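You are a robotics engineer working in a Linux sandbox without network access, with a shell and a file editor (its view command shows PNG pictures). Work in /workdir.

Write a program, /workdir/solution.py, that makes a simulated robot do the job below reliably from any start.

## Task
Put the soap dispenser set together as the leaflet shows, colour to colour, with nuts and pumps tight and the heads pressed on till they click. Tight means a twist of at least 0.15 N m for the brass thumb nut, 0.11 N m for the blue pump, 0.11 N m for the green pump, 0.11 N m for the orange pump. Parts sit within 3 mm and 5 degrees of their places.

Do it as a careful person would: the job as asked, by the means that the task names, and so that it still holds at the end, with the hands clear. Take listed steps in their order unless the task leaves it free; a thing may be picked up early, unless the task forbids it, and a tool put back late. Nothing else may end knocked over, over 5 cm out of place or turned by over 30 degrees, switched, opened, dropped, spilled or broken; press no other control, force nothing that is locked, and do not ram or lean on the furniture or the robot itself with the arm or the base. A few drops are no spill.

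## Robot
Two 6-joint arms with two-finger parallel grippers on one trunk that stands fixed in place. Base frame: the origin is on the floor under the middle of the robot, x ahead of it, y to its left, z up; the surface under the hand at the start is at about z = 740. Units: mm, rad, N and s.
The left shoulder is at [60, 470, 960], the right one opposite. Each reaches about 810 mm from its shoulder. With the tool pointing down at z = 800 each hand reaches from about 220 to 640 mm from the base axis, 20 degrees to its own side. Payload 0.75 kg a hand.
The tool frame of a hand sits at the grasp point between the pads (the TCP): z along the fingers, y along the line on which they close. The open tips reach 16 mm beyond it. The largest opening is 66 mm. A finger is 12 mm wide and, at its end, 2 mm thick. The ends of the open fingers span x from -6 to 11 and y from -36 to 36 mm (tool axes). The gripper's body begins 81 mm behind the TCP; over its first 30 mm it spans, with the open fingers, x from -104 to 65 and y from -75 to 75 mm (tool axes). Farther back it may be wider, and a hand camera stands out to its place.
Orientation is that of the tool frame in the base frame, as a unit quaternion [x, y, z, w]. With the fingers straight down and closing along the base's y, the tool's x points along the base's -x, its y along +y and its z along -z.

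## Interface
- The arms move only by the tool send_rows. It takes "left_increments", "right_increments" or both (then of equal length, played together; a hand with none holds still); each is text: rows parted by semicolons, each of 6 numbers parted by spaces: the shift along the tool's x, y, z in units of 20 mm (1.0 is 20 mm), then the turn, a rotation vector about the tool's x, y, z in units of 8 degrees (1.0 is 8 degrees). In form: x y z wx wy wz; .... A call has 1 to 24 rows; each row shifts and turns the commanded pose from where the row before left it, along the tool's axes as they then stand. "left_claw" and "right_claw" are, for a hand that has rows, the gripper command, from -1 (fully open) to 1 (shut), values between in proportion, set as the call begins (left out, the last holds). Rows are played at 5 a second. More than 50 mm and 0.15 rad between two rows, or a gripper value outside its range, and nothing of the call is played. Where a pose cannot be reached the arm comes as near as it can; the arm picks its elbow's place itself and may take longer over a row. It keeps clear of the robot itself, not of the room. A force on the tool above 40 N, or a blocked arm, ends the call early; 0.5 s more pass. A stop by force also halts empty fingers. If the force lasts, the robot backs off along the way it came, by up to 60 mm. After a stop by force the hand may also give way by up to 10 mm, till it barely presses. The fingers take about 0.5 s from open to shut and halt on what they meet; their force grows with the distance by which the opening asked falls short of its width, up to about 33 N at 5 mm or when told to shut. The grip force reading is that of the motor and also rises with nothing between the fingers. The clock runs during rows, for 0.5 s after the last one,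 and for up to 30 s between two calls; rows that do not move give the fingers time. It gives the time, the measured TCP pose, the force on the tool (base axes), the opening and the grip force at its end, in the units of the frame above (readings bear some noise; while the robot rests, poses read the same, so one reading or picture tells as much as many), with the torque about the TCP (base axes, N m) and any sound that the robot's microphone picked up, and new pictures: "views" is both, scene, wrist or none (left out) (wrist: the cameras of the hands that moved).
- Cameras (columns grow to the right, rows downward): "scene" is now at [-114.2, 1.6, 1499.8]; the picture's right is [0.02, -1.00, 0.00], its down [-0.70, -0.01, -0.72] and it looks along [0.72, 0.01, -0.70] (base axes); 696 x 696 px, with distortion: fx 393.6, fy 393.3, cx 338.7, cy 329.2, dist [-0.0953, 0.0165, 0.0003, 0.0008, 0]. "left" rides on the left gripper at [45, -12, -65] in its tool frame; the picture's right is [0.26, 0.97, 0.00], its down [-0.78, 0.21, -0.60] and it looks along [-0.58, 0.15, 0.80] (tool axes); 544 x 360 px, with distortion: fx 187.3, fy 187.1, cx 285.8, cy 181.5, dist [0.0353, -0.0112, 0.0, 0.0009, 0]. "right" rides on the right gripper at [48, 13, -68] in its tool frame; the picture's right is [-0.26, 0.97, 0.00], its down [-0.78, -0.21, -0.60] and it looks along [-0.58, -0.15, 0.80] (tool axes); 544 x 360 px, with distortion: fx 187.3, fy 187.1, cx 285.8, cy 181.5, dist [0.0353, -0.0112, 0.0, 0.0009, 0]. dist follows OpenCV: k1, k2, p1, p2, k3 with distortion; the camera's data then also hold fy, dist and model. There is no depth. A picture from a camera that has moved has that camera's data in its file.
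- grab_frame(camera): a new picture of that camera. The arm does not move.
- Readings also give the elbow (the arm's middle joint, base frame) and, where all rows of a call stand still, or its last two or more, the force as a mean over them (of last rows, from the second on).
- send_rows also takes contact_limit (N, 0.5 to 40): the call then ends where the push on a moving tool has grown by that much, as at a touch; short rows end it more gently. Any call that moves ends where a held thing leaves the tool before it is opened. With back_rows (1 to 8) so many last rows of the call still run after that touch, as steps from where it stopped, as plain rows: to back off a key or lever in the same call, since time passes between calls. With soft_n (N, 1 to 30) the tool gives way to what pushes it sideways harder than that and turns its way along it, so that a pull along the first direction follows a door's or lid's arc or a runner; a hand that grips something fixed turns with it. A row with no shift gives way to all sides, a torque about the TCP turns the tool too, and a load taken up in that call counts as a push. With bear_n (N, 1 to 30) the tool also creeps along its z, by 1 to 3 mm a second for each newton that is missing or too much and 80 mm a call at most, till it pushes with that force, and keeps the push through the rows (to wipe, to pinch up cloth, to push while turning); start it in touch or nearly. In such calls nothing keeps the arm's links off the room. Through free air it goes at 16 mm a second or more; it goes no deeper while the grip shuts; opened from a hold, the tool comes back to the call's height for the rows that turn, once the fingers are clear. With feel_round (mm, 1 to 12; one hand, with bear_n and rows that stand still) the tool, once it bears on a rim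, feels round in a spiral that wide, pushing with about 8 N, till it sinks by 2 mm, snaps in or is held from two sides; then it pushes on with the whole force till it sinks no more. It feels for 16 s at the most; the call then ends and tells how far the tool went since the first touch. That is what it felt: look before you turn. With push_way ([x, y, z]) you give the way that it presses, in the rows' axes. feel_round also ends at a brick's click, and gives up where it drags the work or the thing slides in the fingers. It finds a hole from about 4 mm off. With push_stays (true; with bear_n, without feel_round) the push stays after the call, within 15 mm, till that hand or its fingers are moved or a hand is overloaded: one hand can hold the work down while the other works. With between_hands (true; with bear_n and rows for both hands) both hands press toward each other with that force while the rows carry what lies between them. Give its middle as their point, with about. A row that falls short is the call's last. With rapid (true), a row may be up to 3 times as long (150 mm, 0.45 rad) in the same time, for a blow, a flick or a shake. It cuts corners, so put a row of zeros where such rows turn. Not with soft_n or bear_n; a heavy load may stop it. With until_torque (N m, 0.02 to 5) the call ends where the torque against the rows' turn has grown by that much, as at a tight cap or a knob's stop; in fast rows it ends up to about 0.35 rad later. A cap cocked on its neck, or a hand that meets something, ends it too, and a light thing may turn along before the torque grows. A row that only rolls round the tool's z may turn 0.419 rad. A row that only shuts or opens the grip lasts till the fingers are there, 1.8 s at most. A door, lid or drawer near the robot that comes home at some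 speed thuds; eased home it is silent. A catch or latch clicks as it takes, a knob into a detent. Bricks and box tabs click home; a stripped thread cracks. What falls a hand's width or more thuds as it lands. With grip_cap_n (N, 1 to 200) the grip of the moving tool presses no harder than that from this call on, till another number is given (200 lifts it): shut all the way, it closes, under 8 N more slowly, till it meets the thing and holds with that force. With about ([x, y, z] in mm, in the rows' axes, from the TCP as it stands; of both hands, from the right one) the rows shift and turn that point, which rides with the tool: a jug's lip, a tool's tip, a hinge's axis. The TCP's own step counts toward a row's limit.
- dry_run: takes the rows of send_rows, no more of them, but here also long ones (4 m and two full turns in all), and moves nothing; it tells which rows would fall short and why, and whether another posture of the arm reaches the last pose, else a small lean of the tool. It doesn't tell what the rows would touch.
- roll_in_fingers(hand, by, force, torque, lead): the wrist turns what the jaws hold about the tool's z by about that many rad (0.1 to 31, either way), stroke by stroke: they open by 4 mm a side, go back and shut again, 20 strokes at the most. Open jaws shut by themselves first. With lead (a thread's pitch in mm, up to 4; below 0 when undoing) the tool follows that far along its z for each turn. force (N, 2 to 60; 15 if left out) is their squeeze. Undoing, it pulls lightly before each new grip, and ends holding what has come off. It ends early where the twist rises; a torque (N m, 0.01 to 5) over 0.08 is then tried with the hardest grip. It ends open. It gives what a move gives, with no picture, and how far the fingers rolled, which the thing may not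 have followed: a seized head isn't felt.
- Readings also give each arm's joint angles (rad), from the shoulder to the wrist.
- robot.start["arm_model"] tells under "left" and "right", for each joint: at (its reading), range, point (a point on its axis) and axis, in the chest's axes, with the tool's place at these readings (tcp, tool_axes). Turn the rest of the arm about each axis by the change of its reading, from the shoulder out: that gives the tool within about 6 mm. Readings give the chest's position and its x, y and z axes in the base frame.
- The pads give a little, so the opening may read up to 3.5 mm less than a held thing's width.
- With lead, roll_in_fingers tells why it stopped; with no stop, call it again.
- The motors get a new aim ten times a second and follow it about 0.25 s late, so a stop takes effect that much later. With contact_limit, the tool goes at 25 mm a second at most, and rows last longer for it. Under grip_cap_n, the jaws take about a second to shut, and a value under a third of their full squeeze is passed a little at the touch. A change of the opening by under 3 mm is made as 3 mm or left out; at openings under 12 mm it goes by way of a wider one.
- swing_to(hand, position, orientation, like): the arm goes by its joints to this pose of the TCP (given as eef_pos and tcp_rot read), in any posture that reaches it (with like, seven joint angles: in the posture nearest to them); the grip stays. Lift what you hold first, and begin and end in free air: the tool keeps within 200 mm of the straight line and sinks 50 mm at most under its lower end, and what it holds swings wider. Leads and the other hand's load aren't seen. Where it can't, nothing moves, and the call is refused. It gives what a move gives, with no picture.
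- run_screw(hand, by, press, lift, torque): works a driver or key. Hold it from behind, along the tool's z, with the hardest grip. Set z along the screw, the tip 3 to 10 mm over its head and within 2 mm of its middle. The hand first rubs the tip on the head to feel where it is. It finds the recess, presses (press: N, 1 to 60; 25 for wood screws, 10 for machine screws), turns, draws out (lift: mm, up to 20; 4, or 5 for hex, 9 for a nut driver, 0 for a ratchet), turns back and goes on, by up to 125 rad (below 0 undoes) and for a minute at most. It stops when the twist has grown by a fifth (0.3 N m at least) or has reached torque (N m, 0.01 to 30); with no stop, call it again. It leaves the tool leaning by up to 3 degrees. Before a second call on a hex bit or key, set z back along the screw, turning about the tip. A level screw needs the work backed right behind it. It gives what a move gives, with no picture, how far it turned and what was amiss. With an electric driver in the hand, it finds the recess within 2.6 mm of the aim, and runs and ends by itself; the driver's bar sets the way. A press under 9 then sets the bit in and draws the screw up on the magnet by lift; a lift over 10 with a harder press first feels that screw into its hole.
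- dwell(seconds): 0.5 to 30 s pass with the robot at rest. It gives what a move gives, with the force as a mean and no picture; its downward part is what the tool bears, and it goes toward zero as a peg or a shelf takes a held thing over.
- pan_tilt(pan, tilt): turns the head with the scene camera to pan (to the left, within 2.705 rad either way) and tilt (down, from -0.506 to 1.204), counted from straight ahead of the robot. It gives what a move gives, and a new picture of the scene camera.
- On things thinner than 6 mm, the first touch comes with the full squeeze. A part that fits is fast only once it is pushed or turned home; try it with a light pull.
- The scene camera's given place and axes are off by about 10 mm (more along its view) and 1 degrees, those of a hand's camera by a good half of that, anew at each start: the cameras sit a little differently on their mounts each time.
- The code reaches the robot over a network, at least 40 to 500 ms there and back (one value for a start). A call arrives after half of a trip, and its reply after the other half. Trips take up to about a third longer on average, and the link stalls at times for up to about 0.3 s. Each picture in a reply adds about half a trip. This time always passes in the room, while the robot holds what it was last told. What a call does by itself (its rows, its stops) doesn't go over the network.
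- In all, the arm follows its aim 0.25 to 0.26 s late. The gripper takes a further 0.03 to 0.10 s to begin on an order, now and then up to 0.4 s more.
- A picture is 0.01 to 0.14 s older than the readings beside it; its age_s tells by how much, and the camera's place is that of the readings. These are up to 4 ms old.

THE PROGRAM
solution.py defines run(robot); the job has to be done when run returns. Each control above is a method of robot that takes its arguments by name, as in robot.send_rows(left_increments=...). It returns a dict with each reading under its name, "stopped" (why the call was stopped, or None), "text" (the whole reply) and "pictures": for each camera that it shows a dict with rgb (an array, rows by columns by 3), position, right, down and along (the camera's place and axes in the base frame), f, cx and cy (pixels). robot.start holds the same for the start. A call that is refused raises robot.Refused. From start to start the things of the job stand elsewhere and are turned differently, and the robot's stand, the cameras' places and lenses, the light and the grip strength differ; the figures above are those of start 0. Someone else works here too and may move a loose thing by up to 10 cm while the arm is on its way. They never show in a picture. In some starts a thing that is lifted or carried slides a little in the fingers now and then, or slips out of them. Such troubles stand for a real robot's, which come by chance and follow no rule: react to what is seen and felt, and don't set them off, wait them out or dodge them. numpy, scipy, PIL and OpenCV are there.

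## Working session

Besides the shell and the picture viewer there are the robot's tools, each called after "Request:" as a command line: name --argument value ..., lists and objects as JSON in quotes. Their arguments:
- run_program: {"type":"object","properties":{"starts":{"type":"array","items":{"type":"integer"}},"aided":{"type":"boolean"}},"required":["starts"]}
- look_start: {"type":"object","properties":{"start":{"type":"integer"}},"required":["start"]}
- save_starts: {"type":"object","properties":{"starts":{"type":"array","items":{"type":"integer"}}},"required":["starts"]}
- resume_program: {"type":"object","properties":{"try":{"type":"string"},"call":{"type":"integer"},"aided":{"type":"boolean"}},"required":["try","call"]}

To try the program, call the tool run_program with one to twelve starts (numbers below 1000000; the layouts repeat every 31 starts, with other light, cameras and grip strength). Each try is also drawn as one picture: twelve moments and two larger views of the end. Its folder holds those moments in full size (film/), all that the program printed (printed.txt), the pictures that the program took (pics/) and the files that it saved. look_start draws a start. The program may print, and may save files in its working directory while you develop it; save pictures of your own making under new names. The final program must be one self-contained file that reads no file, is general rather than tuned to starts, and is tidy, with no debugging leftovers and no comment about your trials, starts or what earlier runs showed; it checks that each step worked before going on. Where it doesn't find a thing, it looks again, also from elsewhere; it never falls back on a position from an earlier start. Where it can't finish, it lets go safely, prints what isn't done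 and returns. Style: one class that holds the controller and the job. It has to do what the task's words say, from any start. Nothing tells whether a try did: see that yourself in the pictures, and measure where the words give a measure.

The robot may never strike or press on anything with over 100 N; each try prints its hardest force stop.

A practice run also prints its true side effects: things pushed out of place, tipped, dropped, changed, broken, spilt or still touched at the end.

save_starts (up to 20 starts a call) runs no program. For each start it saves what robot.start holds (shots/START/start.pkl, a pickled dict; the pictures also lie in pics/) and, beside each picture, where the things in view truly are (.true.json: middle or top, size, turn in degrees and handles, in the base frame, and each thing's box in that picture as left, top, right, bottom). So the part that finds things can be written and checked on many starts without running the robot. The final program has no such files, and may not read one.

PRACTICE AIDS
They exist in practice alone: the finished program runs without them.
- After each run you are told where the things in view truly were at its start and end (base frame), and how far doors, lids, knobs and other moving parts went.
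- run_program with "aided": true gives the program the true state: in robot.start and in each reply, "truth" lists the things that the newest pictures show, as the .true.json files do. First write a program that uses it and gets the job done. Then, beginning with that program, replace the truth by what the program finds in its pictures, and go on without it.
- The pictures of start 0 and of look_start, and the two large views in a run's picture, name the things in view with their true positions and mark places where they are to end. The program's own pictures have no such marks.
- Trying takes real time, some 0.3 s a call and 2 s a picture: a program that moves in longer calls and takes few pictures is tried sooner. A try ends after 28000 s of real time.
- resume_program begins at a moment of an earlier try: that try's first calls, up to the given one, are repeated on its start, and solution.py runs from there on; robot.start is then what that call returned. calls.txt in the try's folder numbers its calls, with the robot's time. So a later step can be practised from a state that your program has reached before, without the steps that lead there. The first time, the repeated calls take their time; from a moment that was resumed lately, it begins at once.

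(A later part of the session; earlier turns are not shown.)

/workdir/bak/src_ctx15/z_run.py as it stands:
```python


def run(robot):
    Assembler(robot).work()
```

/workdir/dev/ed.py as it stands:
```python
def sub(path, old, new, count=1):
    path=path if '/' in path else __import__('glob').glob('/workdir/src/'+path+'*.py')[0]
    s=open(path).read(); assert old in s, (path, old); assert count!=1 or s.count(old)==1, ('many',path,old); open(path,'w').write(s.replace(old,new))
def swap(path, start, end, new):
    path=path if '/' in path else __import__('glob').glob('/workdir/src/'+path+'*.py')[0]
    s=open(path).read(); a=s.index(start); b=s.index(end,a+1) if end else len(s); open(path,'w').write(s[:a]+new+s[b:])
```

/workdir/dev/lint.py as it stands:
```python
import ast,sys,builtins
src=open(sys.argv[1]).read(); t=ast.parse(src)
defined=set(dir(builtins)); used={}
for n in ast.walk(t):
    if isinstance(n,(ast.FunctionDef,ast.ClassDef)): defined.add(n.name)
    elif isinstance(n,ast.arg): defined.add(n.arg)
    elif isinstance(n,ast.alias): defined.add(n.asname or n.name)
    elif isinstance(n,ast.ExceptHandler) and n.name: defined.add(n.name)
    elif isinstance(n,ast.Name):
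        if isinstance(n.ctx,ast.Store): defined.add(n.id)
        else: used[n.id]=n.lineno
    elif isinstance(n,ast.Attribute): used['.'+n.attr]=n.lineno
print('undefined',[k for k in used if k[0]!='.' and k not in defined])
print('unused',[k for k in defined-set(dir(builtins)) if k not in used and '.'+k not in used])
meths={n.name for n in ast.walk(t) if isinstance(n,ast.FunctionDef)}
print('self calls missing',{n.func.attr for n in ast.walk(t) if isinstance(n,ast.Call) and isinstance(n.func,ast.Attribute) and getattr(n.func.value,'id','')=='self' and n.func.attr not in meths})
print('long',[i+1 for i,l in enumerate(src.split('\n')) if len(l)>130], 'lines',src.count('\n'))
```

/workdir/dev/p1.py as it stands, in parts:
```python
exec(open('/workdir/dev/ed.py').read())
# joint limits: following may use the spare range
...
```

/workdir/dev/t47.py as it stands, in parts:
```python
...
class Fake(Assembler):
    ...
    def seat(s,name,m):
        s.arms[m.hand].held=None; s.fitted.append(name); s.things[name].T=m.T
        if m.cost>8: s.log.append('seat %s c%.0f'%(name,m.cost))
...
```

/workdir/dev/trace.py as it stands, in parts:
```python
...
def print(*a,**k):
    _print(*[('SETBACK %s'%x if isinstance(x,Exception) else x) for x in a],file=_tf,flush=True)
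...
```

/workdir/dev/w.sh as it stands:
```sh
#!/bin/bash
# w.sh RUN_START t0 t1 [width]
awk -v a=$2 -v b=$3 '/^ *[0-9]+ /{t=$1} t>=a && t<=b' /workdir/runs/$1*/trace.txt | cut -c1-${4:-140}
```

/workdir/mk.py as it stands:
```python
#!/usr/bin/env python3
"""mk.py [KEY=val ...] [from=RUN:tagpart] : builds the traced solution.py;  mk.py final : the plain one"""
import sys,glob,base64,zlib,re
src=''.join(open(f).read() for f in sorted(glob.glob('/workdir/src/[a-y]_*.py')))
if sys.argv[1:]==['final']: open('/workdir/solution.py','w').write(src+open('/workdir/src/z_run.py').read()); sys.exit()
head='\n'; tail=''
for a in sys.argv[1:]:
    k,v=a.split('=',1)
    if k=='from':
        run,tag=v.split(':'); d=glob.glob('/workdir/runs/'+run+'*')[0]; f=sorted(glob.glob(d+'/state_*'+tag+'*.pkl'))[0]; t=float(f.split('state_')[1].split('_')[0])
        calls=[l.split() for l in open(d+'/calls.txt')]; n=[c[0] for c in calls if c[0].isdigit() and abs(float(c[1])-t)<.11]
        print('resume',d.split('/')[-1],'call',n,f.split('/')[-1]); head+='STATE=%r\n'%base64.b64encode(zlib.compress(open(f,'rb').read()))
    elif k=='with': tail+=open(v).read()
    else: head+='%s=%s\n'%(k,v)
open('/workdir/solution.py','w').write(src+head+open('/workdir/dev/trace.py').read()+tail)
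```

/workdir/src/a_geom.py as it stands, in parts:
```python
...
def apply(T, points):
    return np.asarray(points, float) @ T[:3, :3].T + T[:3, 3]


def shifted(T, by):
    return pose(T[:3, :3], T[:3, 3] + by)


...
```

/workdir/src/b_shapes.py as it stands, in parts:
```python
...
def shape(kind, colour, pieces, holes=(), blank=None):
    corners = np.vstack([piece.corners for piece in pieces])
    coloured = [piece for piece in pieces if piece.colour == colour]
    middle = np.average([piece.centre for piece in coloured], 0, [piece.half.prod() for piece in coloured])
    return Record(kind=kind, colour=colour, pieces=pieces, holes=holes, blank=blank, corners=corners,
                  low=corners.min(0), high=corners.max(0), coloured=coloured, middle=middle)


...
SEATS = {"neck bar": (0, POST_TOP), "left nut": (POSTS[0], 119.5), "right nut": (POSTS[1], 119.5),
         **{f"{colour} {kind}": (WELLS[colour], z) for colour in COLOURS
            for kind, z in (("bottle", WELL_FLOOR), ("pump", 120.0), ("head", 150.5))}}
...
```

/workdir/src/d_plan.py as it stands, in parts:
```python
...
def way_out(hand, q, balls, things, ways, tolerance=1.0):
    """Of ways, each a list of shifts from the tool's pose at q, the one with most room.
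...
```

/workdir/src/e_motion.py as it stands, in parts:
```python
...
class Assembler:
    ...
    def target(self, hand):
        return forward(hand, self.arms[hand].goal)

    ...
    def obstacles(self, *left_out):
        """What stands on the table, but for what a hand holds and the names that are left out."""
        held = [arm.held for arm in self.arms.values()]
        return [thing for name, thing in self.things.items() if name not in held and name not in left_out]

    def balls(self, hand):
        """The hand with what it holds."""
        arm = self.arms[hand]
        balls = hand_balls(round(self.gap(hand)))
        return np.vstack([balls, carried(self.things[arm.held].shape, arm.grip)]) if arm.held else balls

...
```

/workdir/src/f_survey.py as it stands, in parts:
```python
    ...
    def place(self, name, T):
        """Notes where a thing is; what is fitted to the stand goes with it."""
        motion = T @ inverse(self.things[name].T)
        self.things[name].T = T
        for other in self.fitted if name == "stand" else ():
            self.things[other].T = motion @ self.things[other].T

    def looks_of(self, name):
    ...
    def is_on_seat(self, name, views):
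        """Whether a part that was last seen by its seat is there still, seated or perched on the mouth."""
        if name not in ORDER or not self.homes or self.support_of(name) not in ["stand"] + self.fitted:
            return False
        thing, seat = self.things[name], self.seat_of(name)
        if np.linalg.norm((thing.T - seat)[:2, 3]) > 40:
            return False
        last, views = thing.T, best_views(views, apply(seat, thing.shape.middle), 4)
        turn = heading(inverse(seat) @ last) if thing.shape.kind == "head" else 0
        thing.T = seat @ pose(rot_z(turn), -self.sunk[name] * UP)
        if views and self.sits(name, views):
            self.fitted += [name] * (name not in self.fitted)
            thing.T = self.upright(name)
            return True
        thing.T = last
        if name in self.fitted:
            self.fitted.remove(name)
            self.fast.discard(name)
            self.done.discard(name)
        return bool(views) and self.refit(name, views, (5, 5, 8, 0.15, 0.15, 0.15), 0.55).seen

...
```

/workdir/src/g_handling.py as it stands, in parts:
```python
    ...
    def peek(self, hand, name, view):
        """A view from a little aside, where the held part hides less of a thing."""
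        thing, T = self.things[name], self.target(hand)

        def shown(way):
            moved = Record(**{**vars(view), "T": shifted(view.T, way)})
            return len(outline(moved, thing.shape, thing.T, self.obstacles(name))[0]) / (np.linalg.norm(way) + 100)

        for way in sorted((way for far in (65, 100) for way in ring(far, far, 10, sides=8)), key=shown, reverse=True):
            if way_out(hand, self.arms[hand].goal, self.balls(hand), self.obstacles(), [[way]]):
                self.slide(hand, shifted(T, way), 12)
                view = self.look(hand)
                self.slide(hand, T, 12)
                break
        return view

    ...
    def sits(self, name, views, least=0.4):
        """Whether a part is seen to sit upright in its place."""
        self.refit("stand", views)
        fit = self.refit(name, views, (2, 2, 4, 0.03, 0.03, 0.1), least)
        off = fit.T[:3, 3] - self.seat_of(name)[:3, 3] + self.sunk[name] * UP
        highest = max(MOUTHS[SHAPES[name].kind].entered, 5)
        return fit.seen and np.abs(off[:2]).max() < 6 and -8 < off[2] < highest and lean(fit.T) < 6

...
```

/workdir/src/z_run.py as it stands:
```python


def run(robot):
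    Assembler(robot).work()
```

```bash
cd /workdir && dev/w.sh 074_start218 2180 2620 200 | cut -c1-170 | grep -v "refit stand"
```

```text
2180  turn -28/-104 0.06 gap 29.0/7 [-1.  1. 86.] yaw 204.0 tilt 1 stand [464.0, 100.0] -90.0 86.0
2193  turn -4/-46 0.15 gap 29.0/13 [ 0.  1. 86.] yaw 200.0 tilt 1 stand [464.0, 100.0] -90.0 84.0
2204  turn -1/-46 0.15 gap 29.0/13 [-1.  1. 87.] yaw 199.0 tilt 1 stand [464.0, 100.0] -90.0 86.0
2207  LEAVE left orange pump
2212   refit orange pump 0.73/0.1 d [-0.9 -1.5 -2.9] err [ 7.5  2.7 -1.1] l1/0
2212 DONE orange pump [-1.  1. 86.] yaw 199.0 tilt 0 stand [464.0, 100.0] -90.0 bottle 86.0 real 2431
2212 REACH_FOR blue head left c2 w26 tilt10 e1.48
2222  refit blue head 0.79/-0.1 d [ 1.1 -0.6 -0.4] err [-0.2  2.5  0.4] l0/0
2225  refit blue head 0.84/0.1 d [ 0.1 -0.3 -0.5] err [-0.   2.3 -0.1] l0/0
2230 grip 0.72/0.6 gap 24.4 d [-0.8  0.4 -0.3] [ 0.  0. -1.] err [1.  2.6 0.3] l1/0
2234 grip 0.79/0.3 gap 24.4 d [-0.2 -0.  -0.1] [-0. -0. -0.] err [0.3 2.  0.2] l1/0
2234 SEAT blue head left c1 w26 tilt10 e1.40
2239  grip 0.77/0.5 gap 24.4 d [-0.1  0.   0.7] [ 0.  0. -0.] err [ 4.4  4.7 -0.7] l0/1
2239  refit blue pump 0.48/1.1 d [-3.1  3.   0.1] err [ 8.1  5.7 -0.1] l0/0
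2243  grip 0.73/0.3 gap 24.4 d [ 0.2 -0.1 -0.6] [ 0. -0.  0.] err [ 4.2  4.6 -0.3] l0/2
2243  refit blue pump 0.42/1.3 d [-0.3  0.1  1.6] err [7.8 5.8 1.5] l0/0
2246  peck [1.2 5.8 3. ]
2250  peck [ 0.4 -1.   2.7]
2254  peck [-0.8 -0.2  2.7]
2258  peck [ 0.  -1.7  2.8]
2261  peck [0.8 1.3 2.7]
2264  grip 0.71/0.3 gap 24.4 d [-0.1  0.1  0.3] [-0.  0.  0.] err [4.6 4.5 0.1] l0/1
2264  refit blue pump 0.86/0.1 d [-4.8 -1.5 -1.9] err [ 2.1  4.4 -0.4] l0/0
2268  peck [-0.5 -6.3  2.1]
2271  peck [-1.5 -0.4  2.3]
2275  peck [ 1.5 -0.8 -0.9]
2277 PRESS_ON blue head
2277  PRESS left 25
     ! heard: snap
2284  LEAVE left blue head
2289   refit blue head 0.39/-0.5 d [0. 0. 0.] err [-6.2  4.4  2.3] l1/1
SETBACK the blue head doesn't seem to sit right
2289 RECOVER blue head
2292  SEARCH stand
2335   found stand [ 3.9  3.2 -0.2] l0/0
2335  SEARCH blue head
2367   refit blue head 0.66/-0.8 d [ 8.9 -0.9  1.6] err [0.9 1.9 1.3] l2/1
2367   refit blue head 0.66/-0.8 d [ 5.9 -1.1  1.8] err [1.  2.1 1.3] l5/1
2367   found blue head [1.  2.1 1.3] l5/1
2367 REACH_FOR blue head left c2 w26 tilt32 e1.73
2376  refit blue head 0.65/-0.9 d [ 2.7  1.7 -0.2] err [3.6 4.8 1.1] l4/1
2379  refit blue head 0.68/-0.9 d [-0.1 -0.2  0.1] err [3.5 4.6 1.2] l4/1
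2384 grip 0.40/-0.2 gap 24.6 d [-0.1 -0.5  0.1] [ 0. -0. -1.] err [2.7 4.1 0.1] l4/1
     ! 2389 STOP send stopped in row 10 (left hand): the force on the tool passed its limit at 40 N (the reading [455. 179. 930.] [ 398. -542. 1143.]
SETBACK the left arm stopped: stopped in row 10 (left hand): the force on the tool passed its limit at 40 N (the readings are from after the stop); the commanded pose is 
2389 RECOVER blue head
     ! 2395 STOP send stopped in row 6 (left hand): the force on the tool passed its limit at 40 N (the readings [433. 180. 927.] [ 398. -542. 1143.]
SETBACK the left arm stopped: stopped in row 6 (left hand): the force on the tool passed its limit at 40 N (the readings are from after the stop); the commanded pose is n
2395 RECOVER blue head
2398 SEAT blue head left c2 w26 tilt30 e1.86
     ! heard: pop
2403  grip 0.75/-0.1 gap 24.6 d [-0.4  0.  -0.7] [ 0. -1.  0.] err [2.2 3.5 2. ] l1/4
2403  refit blue pump 0.00/0.0 d [0. 0. 0.] err [40.3 -9.   1. ] l0/0
2403  PEEK left blue pump
2407   grip 0.76/-0.0 gap 24.6 d [-0.  0. -0.] [ 0.  0. -0.] err [3.4 3.1 2.5] l1/4
2410  refit blue pump 0.01/0.3 d [0. 0. 0.] err [40.3 -9.   1. ] l0/0
SETBACK the blue pump isn't as it was
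2410 RECOVER blue head
2413  SEARCH stand
2436   found stand [ 2.8  2.5 -1.2] l0/0
2436  SEARCH blue pump
2464   refit blue pump 0.84/-0.2 d [-0.2 -0.8 -1.3] err [ 1.9  2.3 -1.9] l1/0
2464   found blue pump [ 1.7  2.8 -0.7] l0/0
2464 SEAT blue head left c2 w26 tilt29 e1.99
2472  grip 0.75/0.0 gap 24.6 d [-0.   0.1 -0.1] [-0. -0. -0.] err [1.7 3.4 2.2] l1/3
2472  refit blue pump 0.74/-0.2 d [ 1.  -0.2 -1.3] err [ 2.1  3.7 -0.4] l0/0
2476  grip 0.69/0.1 gap 24.6 d [-0.2 -0.  -0.1] [-0.  0. -0.] err [2.2 3.1 1.9] l0/4
2476  refit blue pump 0.73/-0.7 d [-0.9  0.   1.1] err [1.1 3.5 1.1] l0/0
2479  peck [2.5 5.6 2.9]
2483  peck [-0.5  0.4 -0.1]
2484 PRESS_ON blue head
2484  PRESS left 25
     ! heard: snap
2492  LEAVE left blue head
2495   refit blue head 0.50/-1.0 d [ 1.9 -0.5  0.7] err [0.5 3.2 3.1] l0/2
2495 FACE_FRONT blue head
2495  REACH_FOR blue head left c2 w26 tilt0 e1.54 turn42
2501   refit blue head 0.77/-0.1 d [ 0.6 -0.  -1.1] err [1.5 2.5 0.9] l0/2
2504   refit blue head 0.82/-0.1 d [ 0.2  0.  -0.9] err [1.8 2.3 0.3] l0/2
2510  grip 0.62/0.4 gap 24.4 d [-0.7  0.6  0.7] [ 1.  1. -1.] err [ 2.6  2.8 -0.3] l2/2
2512  turn 42/42  gap 24.4/32 [-11.9  -2.7 153. ] yaw 12.0 tilt 2 stand [433.0, 115.0] -80.0 -74.0
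2514  grip 0.73/0.3 gap 24.4 d [-0.4  0.5  0.2] [ 0. -0. -0.] err [ 3.1  4.9 -1.5] l1/2
2514  PRESS left 20
2520  turn 1/1  gap 24.4/33 [-10.7  -1.9 154. ] yaw 12.0 tilt 2 stand [433.0, 115.0] -80.0 -74.0
2522  grip 0.73/0.3 gap 24.4 d [-0.1  0.   0. ] [0. 0. 0.] err [ 2.5  4.1 -1.4] l2/2
2525  turn -18/-18  gap 24.4/32 [-12.2   1.4 155. ] yaw -4.0 tilt 2 stand [433.0, 115.0] -80.0 -86.0
2526  grip 0.70/0.4 gap 24.4 d [-0.  -0.1  0.3] [0. 0. 0.] err [ 3.8  3.8 -0.6] l2/2
2528  turn 4/4  gap 24.4/34 [-11.4   0.3 156. ] yaw -1.0 tilt 2 stand [433.0, 115.0] -80.0 -82.0
2529  grip 0.71/0.4 gap 24.4 d [-0.  0. -0.] [ 0.  0. -0.] err [ 3.5  4.3 -1.4] l2/2
2532  LEAVE left blue head
2537   refit blue head 0.75/0.2 d [-1.3 -1.6 -3.4] err [ 2.   3.5 -1.5] l1/2
2537 DONE blue head [-11.5  -0.7 153. ] yaw -1.0 tilt 2 stand [433.0, 115.0] -80.0 bottle -82.0 real 2783
2537 REACH_FOR green head right c12 w26 tilt1 e1.63
2559  refit green head 0.85/0.0 d [ 0.1 -1.  -0.3] err [3.9 2.7 0.2] l1/0
2562  refit green head 0.89/0.0 d [ 0.1  0.1 -0.2] err [4.  2.8 0. ] l1/0
2562  refit peg board 0.94/-0.3 d [ 0.2 -1.  -0.4] err [ 3.8  3.1 -1.3] l0/0
2562  refit pump holder 0.55/1.4 d [ 0.9 -2.6  2.5] err [6.7 1.4 1.8] l0/0
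2567 grip 0.90/-0.2 gap 24.4 d [-0.  -0.1 -0.7] [-0.  0.  0.] err [ 4.4  2.7 -0.2] l1/0
2570 grip 0.88/-0.1 gap 24.4 d [ 0.   0.1 -0. ] [-0.  0.  0.] err [3.4 3.  0.4] l2/0
2570 LAY_DOWN right right c8 w26 tilt29 e1.30
2578  grip 0.78/-0.3 gap 24.4 d [-0.1  0.1 -0.3] [ 0.  0. -0.] err [ 2.1  2.1 -0.7] l29/30
2588  SEARCH green head
```

```bash
cd /workdir && dev/w.sh 074_start218 2234 2370 200 | cut -c1-170; grep "refit stand" runs/074_start218/trace.txt | awk '$1>1500 && $1<2240' | cut -c1-100 | tail -32
```

```text
2234 grip 0.79/0.3 gap 24.4 d [-0.2 -0.  -0.1] [-0. -0. -0.] err [0.3 2.  0.2] l1/0
2234 SEAT blue head left c1 w26 tilt10 e1.40
2239  grip 0.77/0.5 gap 24.4 d [-0.1  0.   0.7] [ 0.  0. -0.] err [ 4.4  4.7 -0.7] l0/1
2239  refit stand 0.09/-0.9 d [0. 0. 0.] err [11.4  3.2 -0. ] l0/0
2239  refit blue pump 0.48/1.1 d [-3.1  3.   0.1] err [ 8.1  5.7 -0.1] l0/0
2243  grip 0.73/0.3 gap 24.4 d [ 0.2 -0.1 -0.6] [ 0. -0.  0.] err [ 4.2  4.6 -0.3] l0/2
2243  refit stand 0.08/-0.4 d [0. 0. 0.] err [11.4  3.2 -0. ] l0/0
2243  refit blue pump 0.42/1.3 d [-0.3  0.1  1.6] err [7.8 5.8 1.5] l0/0
2246  peck [1.2 5.8 3. ]
2250  peck [ 0.4 -1.   2.7]
2254  peck [-0.8 -0.2  2.7]
2258  peck [ 0.  -1.7  2.8]
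2261  peck [0.8 1.3 2.7]
2264  grip 0.71/0.3 gap 24.4 d [-0.1  0.1  0.3] [-0.  0.  0.] err [4.6 4.5 0.1] l0/1
2264  refit stand 0.08/-0.2 d [0. 0. 0.] err [11.4  3.2 -0. ] l0/0
2264  refit blue pump 0.86/0.1 d [-4.8 -1.5 -1.9] err [ 2.1  4.4 -0.4] l0/0
2268  peck [-0.5 -6.3  2.1]
2271  peck [-1.5 -0.4  2.3]
2275  peck [ 1.5 -0.8 -0.9]
2277 PRESS_ON blue head
2277  PRESS left 25
     ! heard: snap
2284  LEAVE left blue head
2289   refit stand 0.50/-0.5 d [-9.   0.8  1.7] err [2.7 3.7 1.7] l0/0
2289   refit blue head 0.39/-0.5 d [0. 0. 0.] err [-6.2  4.4  2.3] l1/1
SETBACK the blue head doesn't seem to sit right
2289 RECOVER blue head
2292  SEARCH stand
2335   found stand [ 3.9  3.2 -0.2] l0/0
2335  SEARCH blue head
2367   refit stand 0.72/-0.0 d [-3.2 -1.1  0.1] err [ 1.   2.2 -0.2] l0/0
2367   refit blue head 0.66/-0.8 d [ 8.9 -0.9  1.6] err [0.9 1.9 1.3] l2/1
2367   refit blue head 0.66/-0.8 d [ 5.9 -1.1  1.8] err [1.  2.1 1.3] l5/1
2367   found blue head [1.  2.1 1.3] l5/1
2367 REACH_FOR blue head left c2 w26 tilt32 e1.73
1517   refit stand 0.73/-0.2 d [ 0.7  0.2 -0.5] err [4.2 5.1 0.3] l0/0
1524   refit stand 0.57/0.0 d [-0.9 -0.6 -0.3] err [3.3 4.6 0. ] l0/0
1527   refit stand 0.60/0.0 d [-0.1  0.2  0.3] err [3.3 4.8 0.4] l0/0
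1635   refit stand 0.64/-0.2 d [ 0.1  0.9 -2.2] err [ 3.1  5.2 -0.1] l0/0
1767  refit stand 0.28/1.0 d [0. 0. 0.] err [ 3.1  5.2 -0.1] l0/0
1847  refit stand 0.80/-0.2 d [-0.4  1.2  0.4] err [2.8 6.4 0.3] l0/0
1853  refit stand 0.83/-0.2 d [-0.2 -1.1 -0. ] err [2.7 5.3 0.3] l0/0
1856   refit stand 0.82/-0.3 d [0.  0.3 0.1] err [2.7 5.6 0.4] l0/0
1868  refit stand 0.76/-0.1 d [ 0.2 -0.4 -1.9] err [ 2.9  5.4 -1.5] l0/0
1882   refit stand 0.74/-0.1 d [-0.6 -1.2  0.7] err [ 2.1  4.2 -0.8] l0/0
1894   refit stand 0.73/0.0 d [2.2 0.7 1.6] err [4.4 4.8 0.8] l0/0
2016   refit stand 0.56/-0.5 d [-0.3  3.9 -2.8] err [3.5 8.1 0.2] l0/0
2044  refit stand 0.68/-0.9 d [ 0.2 -0.  -0.1] err [3.4 8.  0. ] l0/0
2047   refit stand 0.67/-0.1 d [ 0.7 -0.8 -0.2] err [ 4.1  7.2 -0.2] l0/0
2059  refit stand 0.55/-0.1 d [ 0.1 -0.  -0.9] err [ 4.2  7.1 -1.1] l0/0
2073   refit stand 0.82/-0.2 d [-1.6 -4.2  0.6] err [ 2.5  2.8 -0.4] l0/0
2085   refit stand 0.68/-0.4 d [2.2 0.3 3.5] err [4.8 3.2 3.1] l0/0
2088   refit stand 0.66/-0.5 d [-0.4 -0.1  0. ] err [4.5 3.1 3.1] l0/0
2212   refit stand 0.64/-0.3 d [ 0.7  0.6 -1.2] err [5.6 3.9 1.9] l0/0
2225  refit stand 0.50/0.1 d [ 5.9 -0.7 -1.9] err [11.4  3.2 -0. ] l0/0
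2239  refit stand 0.09/-0.9 d [0. 0. 0.] err [11.4  3.2 -0. ] l0/0
```

```bash
cd /workdir && python - <<'E'
import glob,re
n=0
for f in sorted(glob.glob('runs/0[5-7]*/trace.txt')):
    last='';n+=1
    for l in open(f):
        m=re.match(r'\s*(\d+)\s+([A-Z_]{4,}.*)',l)
        if m: last=m[1]+' '+m[2][:36]
        if ('STOP' in l and 'held thing' in l) or "isn't in the fingers" in l or 'thud' in l:
            print(f.split('/')[1],last,'|',l.strip()[:52],l.strip()[-42:] if 'STOP' in l else '')
print(n)
E
dev/w.sh 074_start219 812 1000 200 | cut -c1-170
```

```text
050_start33 572 TRIAL 4 3.0 6.0 [-0.9 -2.9] [-2.3 -1 | ! heard: thud 
050_start6 571 TRIAL 4 3.0 6.0 [-0.9 -2.9] [ 0.8 -4 | ! heard: thud 
054_start74 1229 PEEK left blue bottle | SETBACK the blue pump isn't in the fingers 
061_start105 2628 REACH_FOR green head right c7 w26 ti | SETBACK the green head isn't in the fingers 
063_start153 983 SEARCH stand | ! heard: thud, thud 
063_start153 999 LAY_DOWN left left c8 w42 tilt39 e2. | SETBACK the neck bar isn't in the fingers 
065_start155 586 LAY_DOWN left left c11 w42 tilt33 e1 | SETBACK the neck bar isn't in the fingers 
065_start167 767 SEAT left nut left c1 w24 tilt11 e1. | ! heard: thud 
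065_start183 909 SEAT right nut left c3 w24 tilt51 e0 | ! heard: thud 
065_start184 2217 REACH_FOR orange head right c2 w26 t | SETBACK the orange head isn't in the fingers 
067_start173 1526 REACH_FOR blue pump left c3 w30 tilt | ! 1610 STOP send stopped in row 8 (left hand): the h  the  [468. 198. 875.] [ 399. -543. 1152.]
067_start176 2324 LAY_DOWN right right c8 w48 tilt52 e | ! 2329 STOP swing stopped (right hand): the held thi sured [ 407.  541. 1147.] [392.   0. 802.]
067_start178 1806 REACH_FOR green head right c16 w16 t | SETBACK the green head isn't in the fingers 
068_start176 2933 RECOVER green head | ! heard: thud, thud, thud 
071_start170 1312 REACH_FOR blue pump left c4 w30 tilt | ! 1400 STOP send stopped in row 1 (left hand): the h  the  [475. 156. 875.] [ 406. -538. 1152.]
073_start216 2387 REACH_FOR orange head right c2 w26 t | SETBACK the orange head isn't in the fingers 
073_start221 1769 REACH_FOR green pump left c7 w30 til | ! 1840 STOP send stopped in row 22 (left hand): the  w the [528. 164. 872.] [ 401. -538. 1153.]
074_start219 460 REACH_FOR neck bar left c3 w42 tilt1 | ! 476 STOP send stopped in row 5 (left hand): the he  the  [316.  48. 826.] [ 400. -540. 1147.]
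126
 812   found stand [-0.8  1.9 -0.1] l0/0
 812  SEARCH neck bar
```

```bash
cd /workdir && python - <<'E'
exec(open('dev/ed.py').read())
sub('g','''        """A view from a little aside, where the held part hides less of a thing."""
        thing, T = self.things[name], self.target(hand)
''','''        """A view from a little aside, where the held part hides less of a thing.

        The arm isn't stretched for it: there the friction of its joints reads as a great force, which stops it.
        """
        thing, T, q = self.things[name], self.target(hand), self.arms[hand].goal
''')
sub('g','''            if way_out(hand, self.arms[hand].goal, self.balls(hand), self.obstacles(), [[way]]):
''','''            aside = way_out(hand, q, self.balls(hand), self.obstacles(), [[way]])
            if aside and aside.q[2] > min(q[2] - 0.05, 0.95):
''')
sub('f','''        """Notes where a thing is; what is fitted to the stand goes with it."""
''','''        """Notes where a thing is; what is fitted to the stand goes with it, and can't be far from its seat."""
''')
sub('f','''            self.things[other].T = motion @ self.things[other].T
''','''            moved = motion @ self.things[other].T
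            off = (moved[:3, 3] - apply(T, (0, *SEATS[other]))) * [1, 1, 0]
            self.things[other].T = shifted(moved, np.clip(off, -4, 4) - off)
''')
sub('f','''        """Whether a part that was last seen by its seat is there still, seated or perched on the mouth."""
''','''        """Whether a part that was last seen by its seat is there still: made fast, seated or perched on the mouth."""
''')
sub('f','''        if views and self.sits(name, views):
''','''        if (views and self.sits(name, views)) or name in self.fast:
''')
sub('f','''            self.fitted.remove(name)
            self.fast.discard(name)
''','''            self.fitted.remove(name)
''')
E
grep -n "self.fast" src/*
```

```text
src/e_motion.py:56:        self.fitted, self.fast, self.done, self.lost = [], set(), set(), set()
src/f_survey.py:129:                 and (part in self.fast or SHAPES[part].kind not in THREADS)]
src/f_survey.py:161:        if (views and self.sits(name, views)) or name in self.fast:
src/g_handling.py:392:                self.fast.add(name)
src/g_handling.py:418:                self.fast.add(name)
src/g_handling.py:423:            if name in self.fast:
src/h_job.py:203:        if kind in THREADS and name not in self.fast:
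src/h_job.py:205:        if kind == "head" and name not in self.fast:
```

```bash
cd /workdir && python - <<'E'
exec(open('dev/ed.py').read())
sub('f','''        """Whether a part that was last seen by its seat is there still: made fast, seated or perched on the mouth."""
''','''        """Whether a part that was last seen by its seat is there still, seated or perched on the mouth.

        One that has been made fast can't have left; nor can the bar or a bottle once a nut is tight.
        """
''')
sub('f','''        if (views and self.sits(name, views)) or name in self.fast:
''','''        locked = name in self.fast or (self.fast and thing.shape.kind in ("bar", "bottle"))
        if (views and self.sits(name, views)) or locked:
''')
E
sed -n 148,175p src/f_survey.py; dev/w.sh 074_start225 300 900 200 | cut -c1-150 | grep -v refit
```

```text
            self.place(name, fit.T)
        return found

    def is_on_seat(self, name, views):
        """Whether a part that was last seen by its seat is there still, seated or perched on the mouth.

        One that has been made fast can't have left; nor can the bar or a bottle once a nut is tight.
        """
        if name not in ORDER or not self.homes or self.support_of(name) not in ["stand"] + self.fitted:
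            return False
        thing, seat = self.things[name], self.seat_of(name)
        if np.linalg.norm((thing.T - seat)[:2, 3]) > 40:
            return False
        last, views = thing.T, best_views(views, apply(seat, thing.shape.middle), 4)
        turn = heading(inverse(seat) @ last) if thing.shape.kind == "head" else 0
        thing.T = seat @ pose(rot_z(turn), -self.sunk[name] * UP)
        locked = name in self.fast or (self.fast and thing.shape.kind in ("bar", "bottle"))
        if (views and self.sits(name, views)) or locked:
            self.fitted += [name] * (name not in self.fitted)
            thing.T = self.upright(name)
            return True
        thing.T = last
        if name in self.fitted:
            self.fitted.remove(name)
            self.done.discard(name)
        return bool(views) and self.refit(name, views, (5, 5, 8, 0.15, 0.15, 0.15), 0.55).seen

    def search(self, name):
 330    found stand [ 4.5 10.  -0.3] l0/0
 330 REACH_FOR right nut left c13 w24 tilt30 e0.81
SETBACK there is no room to take the right nut that way
 344 RECOVER right nut
 351 REACH_FOR right nut left c15 w24 tilt30 e0.80
 366 grip 0.73/0.4 gap 25.0 d [ 0.4 -0.2 -0.7] [-0.  1.  0.] err [ 1.9 12.2  0.1] l1/0
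 370 grip 0.78/0.3 gap 25.0 d [ 0.2 -0.  -0.4] [-0.  0.  0.] err [ 1.1 12.3  1.4] l1/1
 370 LAY_DOWN left
 372  grip 0.80/0.3 gap 25.0 d [-0.  -0.1  0. ] [ 0.  0. -0.] err [ 1.1 12.8  1.5] l1/0
 383  SEARCH right nut
 419   found right nut [ 3.4 11.4 -1.7] l0/0
SETBACK there is no place for the right nut
 419 RECOVER right nut
 422 REACH_FOR right nut left c19 w24 tilt35 e0.88
SETBACK there is no room to take the right nut that way
 437 RECOVER right nut
 442 REACH_FOR right nut left c23 w24 tilt30 e0.71
 458 grip 0.81/0.6 gap 24.7 d [-0.6 -0.2 -1.2] [-0.  1.  0.] err [ 2.8 11.7  0.2] l1/0
 460 grip 0.83/0.5 gap 24.7 d [ 0.1 -0.  -0.4] [-0.  0.  0.] err [ 2.6 12.6  1.2] l2/0
 460 LAY_DOWN left left c8 w24 tilt32 e1.38
 467  grip 0.74/0.5 gap 24.7 d [ 0.1 -0.1 -0.3] [-0. -0. -0.] err [ 3.8  8.  -0.2] l0/2
 475  SEARCH right nut
 506   found right nut [4.4 8.5 1.7] l0/0
 506 MAKE_WAY green pump
 506  SEARCH green pump
 524   found green pump [ 8.6 11.5 -1.5] l89/88
 524 MAKE_WAY green pump
 524  REACH_FOR green head right c14 w26 tilt0 e0.92
 555  grip 0.88/0.5 gap 24.2 d [2.6 0.2 0.7] [  1.   1. -12.] err [10.3 11.3 -0.5] l2/0
 560  grip 0.89/0.6 gap 24.2 d [-0.   0.1  0.3] [ 0.  0. -0.] err [10.7 11.8 -0.6] l2/0
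 560  LAY_DOWN right right c6 w26 tilt2 e1.99
 568   grip 0.87/0.4 gap 24.2 d [ 0.1 -0.   0.1] [-0.  0.  0.] err [11.   8.5 -0.7] l0/2
 576   SEARCH green head
 591    found green head [11.4  7.2  1. ] l0/0
 591 MAKE_WAY green pump
 591  DRAG pump holder right c2 w4 tilt55 e2.25
 591   REACH_FOR pump holder right c2 w4 tilt55 e2.25
 623   grip 0.00/0.0 gap 2.9 d [ 0. -0.  0.] [0. 0. 0.] err [14.8  7.4 -0.4] l0/0
 634   SEARCH pump holder
 654    found pump holder [ 9.1  9.  -0.6] l0/0
 654   SEARCH green pump
 670    found green pump [ 8.3  9.  -1. ] l89/88
 670 MAKE_WAY green pump
 670  DRAG stand left c1 w13 tilt40 e1.02
 670   REACH_FOR stand left c1 w13 tilt40 e1.02
 712   grip 0.00/0.0 gap 13.5 d [ 0. -0.  0.] [0. 0. 0.] err [ 4.4  9.5 -1.4] l0/0
 719   SEARCH stand
 758    found stand [ 4.4 10.2  0.1] l0/0
 758 MAKE_WAY green pump
 758  REACH_FOR blue pump right c10 w30 tilt32 e0.98
 794  grip 0.81/0.3 gap 28.9 d [-0.4 -0.1 -0.4] [-0. -1. -1.] err [ 9.5 11.1 -1.6] l87/88
 800  grip 0.67/0.3 gap 28.9 d [-0.3 -0.1  0.4] [ 0. -0. -0.] err [ 9.3  9.7 -1.2] l86/88
 800  LAY_DOWN right right c8 w30 tilt30 e1.29
 807   grip 0.67/0.5 gap 28.9 d [-0.3 -0.2  0.5] [0. 0. 1.] err [ 6.4  6.1 -1.6] l88/89
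 815   SEARCH blue pump
 832    found blue pump [ 6.5  8.6 -1.4] l88/88
SETBACK the green pump can't be got at
 832 RECOVER green pump
 834 REACH_FOR orange bottle left c6 w22 tilt10 e1.30
 854 grip 0.82/1.2 gap 20.5 d [-0.4  0.3  0.5] [ 1. -0. -0.] err [-2.9 10.1 -0.6] l0/0
 857 grip 0.83/1.4 gap 20.5 d [-0.4  0.1  0.6] [0. 0. 0.] err [-2.5 11.3 -0.8] l0/0
 857 LAY_DOWN left left c6 w22 tilt10 e1.16
 862  grip 0.76/1.4 gap 20.5 d [ 0.2 -0.2  0. ] [-0. -0. -0.] err [ 4.4  6.7 -1.7] l0/0
 870  SEARCH orange bottle
```

```bash
cd /workdir; ./mk.py final; python dev/lint.py solution.py; ./mk.py TRIES=6 && python -c "import ast;ast.parse(open('solution.py').read())"
```

```text
undefined []
unused ['run', '_', '__init__']
self calls missing set()
long [] lines 2578
```

Request:
run_program --starts '[226,227,228,232,234,235,236,250]' --aided true

```text
start 226: the program ran to its end; ended at 2229 s after 1128 calls; force stops 0; side effects: none; picture: runs/075_start226/film.png
truly, at the start (base frame, mm): neck bar middle [315.0, 107.0, 759.0], turned -90.0 degrees; blue dispenser bottle middle [219.0, 492.0, 800.0], turned 68.0 degrees; green dispenser bottle middle [237.0, 324.0, 800.0], turned -26.0 degrees; orange dispenser bottle middle [324.0, 446.0, 800.0], turned 67.0 degrees; brass thumb nut middle [316.0, 330.0, 748.0], turned 111.0 degrees; blue pump middle [533.0, -161.0, 754.0], turned -134.0 degrees; blue pump head middle [511.0, -283.0, 751.0], turned -179.0 degrees; green pump middle [524.0, -17.0, 754.0], turned 52.0 degrees; green pump head middle [411.0, -438.0, 751.0], turned 101.0 degrees; orange pump middle [393.0, -189.0, 754.0], turned 69.0 degrees; orange pump head middle [321.0, -392.0, 751.0], turned -29.0 degrees; pump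 holder middle [438.0, -270.0, 794.0], turned -90.0 degrees; bar rest middle [315.0, 107.0, 748.0], turned -90.0 degrees; dispenser stand middle [418.0, 50.0, 803.0], turned -90.0 degrees; peg board middle [298.0, -260.0, 752.0], turned -90.0 degrees; leaflet middle [716.0, 19.0, 873.0], turned -90.0 degrees
truly, at the end (base frame, mm): neck bar middle [416.0, 52.0, 850.0], turned 90.0 degrees; blue dispenser bottle middle [417.0, 136.0, 810.0], turned -93.0 degrees; green dispenser bottle middle [417.0, 51.0, 810.0], turned 88.0 degrees; orange dispenser bottle middle [417.0, -35.0, 810.0], turned -89.0 degrees; brass thumb nut middle [418.0, 193.0, 862.0], turned 23.0 degrees; brass thumb nut middle [416.0, -93.0, 862.0], turned -59.0 degrees; blue pump middle [417.0, 136.0, 826.0], turned 18.0 degrees; blue pump head middle [405.0, 136.0, 893.0], turned -91.0 degrees; green pump middle [417.0, 51.0, 826.0], turned 55.0 degrees; green pump head middle [405.0, 51.0, 893.0], turned -91.0 degrees; orange pump middle [417.0, -35.0, 826.0], turned -24.0 degrees; orange pump head middle [406.0, -35.0, 893.0], turned -90.0 degrees
12 done; real 2885

start 227: the program ran to its end; ended at 2599 s after 1288 calls; force stops 0; side effects: none; picture: runs/075_start227/film.png
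truly, at the start (base frame, mm): neck bar middle [257.0, -29.0, 759.0], turned -87.0 degrees; blue dispenser bottle middle [360.0, 393.0, 800.0], turned 153.0 degrees; green dispenser bottle middle [405.0, 205.0, 800.0], turned 126.0 degrees; orange dispenser bottle middle [243.0, 328.0, 800.0], turned 67.0 degrees; brass thumb nut middle [542.0, 53.0, 748.0], turned -146.0 degrees; brass thumb nut middle [342.0, 76.0, 748.0], turned 179.0 degrees; blue pump middle [564.0, -78.0, 754.0], turned -40.0 degrees; blue pump head middle [317.0, -84.0, 751.0], turned 161.0 degrees; green pump middle [603.0, -311.0, 754.0], turned 17.0 degrees; green pump head middle [290.0, -439.0, 751.0], turned 163.0 degrees; orange pump middle [434.0, -363.0, 754.0], turned 93.0 degrees; orange pump head middle [402.0, -516.0, 751.0], turned 6.0 degrees; dispenser stand middle [418.0, -50.0, 803.0], turned -90.0 degrees; bar rest middle [257.0, -29.0, 748.0], turned -87.0 degrees; pump holder middle [508.0, -389.0, 794.0], turned -75.0 degrees; peg board middle [342.0, -418.0, 752.0], turned -80.0 degrees
truly, at the end (base frame, mm): neck bar middle [417.0, -50.0, 850.0], turned -91.0 degrees; blue dispenser bottle middle [417.0, 35.0, 810.0], turned 88.0 degrees; green dispenser bottle middle [416.0, -51.0, 810.0], turned 91.0 degrees; orange dispenser bottle middle [415.0, -136.0, 810.0], turned -90.0 degrees; brass thumb nut middle [414.0, -194.0, 862.0], turned 49.0 degrees; brass thumb nut middle [418.0, 92.0, 862.0], turned 125.0 degrees; blue pump middle [417.0, 35.0, 826.0], turned -29.0 degrees; blue pump head middle [405.0, 35.0, 893.0], turned -91.0 degrees; green pump middle [416.0, -51.0, 826.0], turned -15.0 degrees; green pump head middle [405.0, -51.0, 893.0], turned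 -90.0 degrees; orange pump middle [415.0, -136.0, 826.0], turned -21.0 degrees; orange pump head middle [403.0, -136.0, 893.0], turned -91.0 degrees; pump holder middle [508.0, -389.0, 794.0], turned -75.0 degrees; peg board middle [342.0, -418.0, 752.0], turned -80.0 degrees
12 done; real 3348

start 228: the program ran to its end; ended at 3105 s after 1536 calls; force stops 0; side effects: none; picture: runs/075_start228/film.png
truly, at the start (base frame, mm): neck bar middle [353.0, 41.0, 759.0], turned -74.0 degrees; blue dispenser bottle middle [576.0, 190.0, 800.0], turned 151.0 degrees; green dispenser bottle middle [622.0, -24.0, 800.0], turned -19.0 degrees; orange dispenser bottle middle [458.0, 353.0, 800.0], turned 14.0 degrees; brass thumb nut middle [392.0, 288.0, 748.0], turned -172.0 degrees; brass thumb nut middle [484.0, 171.0, 748.0], turned 85.0 degrees; blue pump middle [454.0, -372.0, 754.0], turned 89.0 degrees; blue pump head middle [310.0, -246.0, 751.0], turned -100.0 degrees; green pump middle [487.0, -444.0, 754.0], turned -180.0 degrees; green pump head middle [633.0, -284.0, 751.0], turned -139.0 degrees; orange pump middle [681.0, -159.0, 754.0], turned -63.0 degrees; orange pump head middle [620.0, -368.0, 751.0], turned -47.0 degrees; bar rest middle [353.0, 41.0, 748.0], turned -74.0 degrees; dispenser stand middle [518.0, -50.0, 803.0], turned -90.0 degrees; peg board middle [398.0, -360.0, 752.0], turned -90.0 degrees; pump holder middle [538.0, -370.0, 794.0], turned -90.0 degrees
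truly, at the end (base frame, mm): neck bar middle [510.0, -26.0, 850.0], turned -93.0 degrees; blue dispenser bottle middle [513.0, 59.0, 810.0], turned 87.0 degrees; green dispenser bottle middle [510.0, -27.0, 810.0], turned 87.0 degrees; orange dispenser bottle middle [505.0, -113.0, 810.0], turned 89.0 degrees; brass thumb nut middle [516.0, 116.0, 862.0], turned -140.0 degrees; brass thumb nut middle [502.0, -170.0, 862.0], turned 96.0 degrees; blue pump middle [513.0, 59.0, 826.0], turned 12.0 degrees; blue pump head middle [502.0, 59.0, 893.0], turned -92.0 degrees; green pump middle [510.0, -27.0, 826.0], turned -12.0 degrees; green pump head middle [498.0, -26.0, 894.0], turned -93.0 degrees; orange pump middle [505.0, -113.0, 826.0], turned 8.0 degrees; orange pump head middle [493.0, -112.0, 893.0], turned -92.0 degrees; pump holder middle [534.0, -374.0, 794.0], turned -87.0 degrees; peg board middle [398.0, -360.0, 752.0], turned -90.0 degrees
12 done; real 3737

start 232: the program ran to its end; ended at 2712 s after 1254 calls; force stops 0; side effects: none; picture: runs/075_start232/film.png
truly, at the start (base frame, mm): neck bar middle [371.0, 129.0, 759.0], turned -87.0 degrees; blue dispenser bottle middle [567.0, 206.0, 800.0], turned -117.0 degrees; green dispenser bottle middle [377.0, 349.0, 800.0], turned 180.0 degrees; orange dispenser bottle middle [342.0, 453.0, 800.0], turned 110.0 degrees; brass thumb nut middle [258.0, 246.0, 748.0], turned -154.0 degrees; brass thumb nut middle [296.0, 382.0, 748.0], turned -180.0 degrees; blue pump middle [535.0, -369.0, 754.0], turned -65.0 degrees; blue pump head middle [275.0, -191.0, 751.0], turned 17.0 degrees; green pump middle [568.0, -88.0, 754.0], turned 139.0 degrees; green pump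 head middle [324.0, -355.0, 751.0], turned 73.0 degrees; orange pump middle [561.0, 60.0, 754.0], turned 133.0 degrees; orange pump head middle [427.0, -236.0, 763.0], turned 0.0 degrees; bar rest middle [371.0, 129.0, 748.0], turned -87.0 degrees; dispenser stand middle [468.0, 50.0, 803.0], turned -90.0 degrees; peg board middle [383.0, -318.0, 752.0], turned -110.0 degrees; pump holder middle [564.0, -281.0, 794.0], turned -71.0 degrees
truly, at the end (base frame, mm): neck bar middle [467.0, 48.0, 850.0], turned -92.0 degrees; blue dispenser bottle middle [469.0, 135.0, 810.0], turned -90.0 degrees; green dispenser bottle middle [466.0, 50.0, 810.0], turned 88.0 degrees; orange dispenser bottle middle [465.0, -35.0, 810.0], turned -90.0 degrees; brass thumb nut middle [462.0, -94.0, 862.0], turned -47.0 degrees; brass thumb nut middle [471.0, 192.0, 862.0], turned 31.0 degrees; blue pump middle [469.0, 135.0, 826.0], turned 50.0 degrees; blue pump head middle [458.0, 135.0, 893.0], turned -90.0 degrees; green pump middle [466.0, 50.0, 826.0], turned -18.0 degrees; green pump head middle [454.0, 50.0, 893.0], turned -92.0 degrees; orange pump middle [465.0, -35.0, 826.0], turned -6.0 degrees; orange pump head middle [453.0, -35.0, 893.0], turned -92.0 degrees
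12 done; real 3220

start 234: the program ran to its end; ended at 2117 s after 1101 calls; force stops 0; side effects: none; picture: runs/075_start234/film.png
truly, at the start (base frame, mm): neck bar middle [292.0, -13.0, 759.0], turned -93.0 degrees; blue dispenser bottle middle [663.0, 298.0, 800.0], turned -132.0 degrees; green dispenser bottle middle [454.0, 237.0, 800.0], turned 99.0 degrees; orange dispenser bottle middle [475.0, 379.0, 800.0], turned 148.0 degrees; brass thumb nut middle [273.0, 192.0, 748.0], turned -32.0 degrees; brass thumb nut middle [256.0, 388.0, 748.0], turned -22.0 degrees; blue pump middle [604.0, -341.0, 754.0], turned -174.0 degrees; blue pump head middle [257.0, -277.0, 751.0], turned 17.0 degrees; green pump middle [398.0, -473.0, 754.0], turned 88.0 degrees; green pump head middle [538.0, -475.0, 751.0], turned -56.0 degrees; orange pump middle [269.0, -446.0, 754.0], turned -99.0 degrees; orange pump head middle [588.0, -132.0, 751.0], turned -71.0 degrees; peg board middle [348.0, -310.0, 752.0], turned -90.0 degrees; pump holder middle [530.0, -288.0, 794.0], turned -95.0 degrees; bar rest middle [292.0, -13.0, 748.0], turned -93.0 degrees; dispenser stand middle [468.0, 0.0, 803.0], turned -90.0 degrees
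truly, at the end (base frame, mm): neck bar middle [464.0, 1.0, 850.0], turned -91.0 degrees; blue dispenser bottle middle [465.0, 84.0, 810.0], turned -90.0 degrees; green dispenser bottle middle [463.0, -1.0, 810.0], turned 90.0 degrees; orange dispenser bottle middle [462.0, -86.0, 810.0], turned 91.0 degrees; brass thumb nut middle [461.0, -144.0, 862.0], turned -130.0 degrees; brass thumb nut middle [466.0, 142.0, 862.0], turned 82.0 degrees; blue pump middle [465.0, 84.0, 826.0], turned 23.0 degrees; blue pump head middle [454.0, 85.0, 893.0], turned -95.0 degrees; green pump middle [463.0, -1.0, 826.0], turned 2.0 degrees; green pump head middle [451.0, -1.0, 894.0], turned -90.0 degrees; orange pump middle [462.0, -86.0, 826.0], turned -18.0 degrees; orange pump head middle [450.0, -86.0, 893.0], turned -90.0 degrees
12 done; real 2805

start 235: the program ran to its end; ended at 2298 s after 1159 calls; force stops 0; side effects: none; picture: runs/075_start235/film.png
truly, at the start (base frame, mm): neck bar middle [298.0, 85.0, 759.0], turned -92.0 degrees; blue dispenser bottle middle [345.0, 591.0, 800.0], turned -177.0 degrees; green dispenser bottle middle [286.0, 306.0, 800.0], turned -24.0 degrees; orange dispenser bottle middle [498.0, 564.0, 800.0], turned -61.0 degrees; brass thumb nut middle [367.0, 422.0, 748.0], turned 104.0 degrees; brass thumb nut middle [616.0, 379.0, 748.0], turned 24.0 degrees; blue pump middle [313.0, -348.0, 755.0], turned 54.0 degrees; blue pump head middle [260.0, -121.0, 751.0], turned 121.0 degrees; green pump middle [610.0, 55.0, 754.0], turned 113.0 degrees; green pump head middle [366.0, -9.0, 751.0], turned -174.0 degrees; orange pump middle [434.0, -104.0, 754.0], turned -40.0 degrees; orange pump head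 middle [450.0, -388.0, 751.0], turned -15.0 degrees; peg board middle [348.0, -210.0, 752.0], turned -90.0 degrees; bar rest middle [298.0, 85.0, 748.0], turned -92.0 degrees; pump holder middle [488.0, -220.0, 794.0], turned -90.0 degrees; dispenser stand middle [468.0, 100.0, 803.0], turned -90.0 degrees
truly, at the end (base frame, mm): neck bar middle [464.0, 100.0, 850.0], turned -91.0 degrees; blue dispenser bottle middle [466.0, 186.0, 810.0], turned 87.0 degrees; green dispenser bottle middle [464.0, 101.0, 810.0], turned -90.0 degrees; orange dispenser bottle middle [464.0, 15.0, 810.0], turned -93.0 degrees; brass thumb nut middle [467.0, 243.0, 862.0], turned 95.0 degrees; brass thumb nut middle [462.0, -43.0, 862.0], turned -53.0 degrees; blue pump middle [466.0, 186.0, 826.0], turned 21.0 degrees; blue pump head middle [454.0, 186.0, 893.0], turned -91.0 degrees; green pump middle [464.0, 101.0, 826.0], turned 21.0 degrees; green pump head middle [453.0, 101.0, 893.0], turned -90.0 degrees; orange pump middle [464.0, 15.0, 826.0], turned 11.0 degrees; orange pump head middle [452.0, 15.0, 893.0], turned -92.0 degrees
12 done; real 2980

start 236: the program ran to its end; ended at 2133 s after 1180 calls; force stops 0; side effects: none; picture: runs/075_start236/film.png
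truly, at the start (base frame, mm): neck bar middle [307.0, 119.0, 759.0], turned -91.0 degrees; blue dispenser bottle middle [537.0, 522.0, 800.0], turned -100.0 degrees; green dispenser bottle middle [572.0, 344.0, 800.0], turned -139.0 degrees; orange dispenser bottle middle [342.0, 412.0, 800.0], turned 72.0 degrees; brass thumb nut middle [541.0, 154.0, 748.0], turned 137.0 degrees; brass thumb nut middle [473.0, 376.0, 748.0], turned 87.0 degrees; blue pump middle [598.0, -280.0, 754.0], turned 55.0 degrees; blue pump head middle [238.0, 24.0, 751.0], turned 156.0 degrees; green pump middle [414.0, -56.0, 754.0], turned 101.0 degrees; green pump head middle [302.0, -314.0, 751.0], turned 4.0 degrees; orange pump middle [600.0, 114.0, 754.0], turned -123.0 degrees; orange pump head middle [383.0, 111.0, 751.0], turned -102.0 degrees; dispenser stand middle [468.0, 150.0, 803.0], turned -90.0 degrees; peg board middle [325.0, -191.0, 752.0], turned -91.0 degrees; bar rest middle [307.0, 119.0, 748.0], turned -91.0 degrees; pump holder middle [563.0, -155.0, 794.0], turned -99.0 degrees
truly, at the end (base frame, mm): neck bar middle [467.0, 150.0, 850.0], turned -90.0 degrees; blue dispenser bottle middle [467.0, 235.0, 810.0], turned -91.0 degrees; green dispenser bottle middle [467.0, 150.0, 810.0], turned -89.0 degrees; orange dispenser bottle middle [467.0, 65.0, 810.0], turned 87.0 degrees; brass thumb nut middle [467.0, 7.0, 862.0], turned -176.0 degrees; brass thumb nut middle [468.0, 293.0, 862.0], turned -42.0 degrees; blue pump middle [467.0, 235.0, 826.0], turned 23.0 degrees; blue pump head middle [455.0, 235.0, 893.0], turned -90.0 degrees; green pump middle [467.0, 150.0, 826.0], turned 30.0 degrees; green pump head middle [456.0, 150.0, 893.0], turned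 -90.0 degrees; orange pump middle [467.0, 65.0, 826.0], turned 39.0 degrees; orange pump head middle [455.0, 65.0, 893.0], turned -91.0 degrees
12 done; real 2833

start 250: the program ran to its end; ended at 2315 s after 1135 calls; force stops 0; side effects: none; picture: runs/075_start250/film.png
truly, at the start (base frame, mm): neck bar middle [313.0, 50.0, 759.0], turned -90.0 degrees; blue dispenser bottle middle [396.0, 351.0, 800.0], turned 3.0 degrees; green dispenser bottle middle [271.0, 261.0, 800.0], turned -144.0 degrees; orange dispenser bottle middle [270.0, 388.0, 800.0], turned 152.0 degrees; brass thumb nut middle [453.0, 451.0, 748.0], turned -121.0 degrees; brass thumb nut middle [612.0, 96.0, 748.0], turned 17.0 degrees; blue pump middle [545.0, -73.0, 754.0], turned -104.0 degrees; blue pump head middle [264.0, -304.0, 751.0], turned -155.0 degrees; green pump middle [229.0, -151.0, 746.0], turned 72.0 degrees; green pump head middle [408.0, -236.0, 751.0], turned 3.0 degrees; orange pump middle [378.0, -113.0, 755.0], turned -130.0 degrees; orange pump head middle [386.0, 111.0, 751.0], turned -102.0 degrees; bar rest middle [313.0, 50.0, 748.0], turned -90.0 degrees; dispenser stand middle [468.0, 50.0, 803.0], turned -90.0 degrees; peg board middle [348.0, -260.0, 752.0], turned -90.0 degrees; pump holder middle [488.0, -270.0, 794.0], turned -90.0 degrees
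truly, at the end (base frame, mm): neck bar middle [469.0, 49.0, 850.0], turned -90.0 degrees; blue dispenser bottle middle [468.0, 135.0, 810.0], turned -93.0 degrees; green dispenser bottle middle [467.0, 51.0, 810.0], turned -88.0 degrees; orange dispenser bottle middle [470.0, -34.0, 810.0], turned -89.0 degrees; brass thumb nut middle [467.0, 193.0, 862.0], turned -161.0 degrees; brass thumb nut middle [469.0, -93.0, 862.0], turned 15.0 degrees; blue pump middle [468.0, 135.0, 826.0], turned 39.0 degrees; blue pump head middle [457.0, 135.0, 893.0], turned -91.0 degrees; green pump middle [467.0, 51.0, 826.0], turned -48.0 degrees; green pump head middle [456.0, 50.0, 893.0], turned -89.0 degrees; orange pump middle [470.0, -34.0, 826.0], turned -23.0 degrees; orange pump head middle [458.0, -35.0, 893.0], turned -89.0 degrees
12 done; real 2980
```

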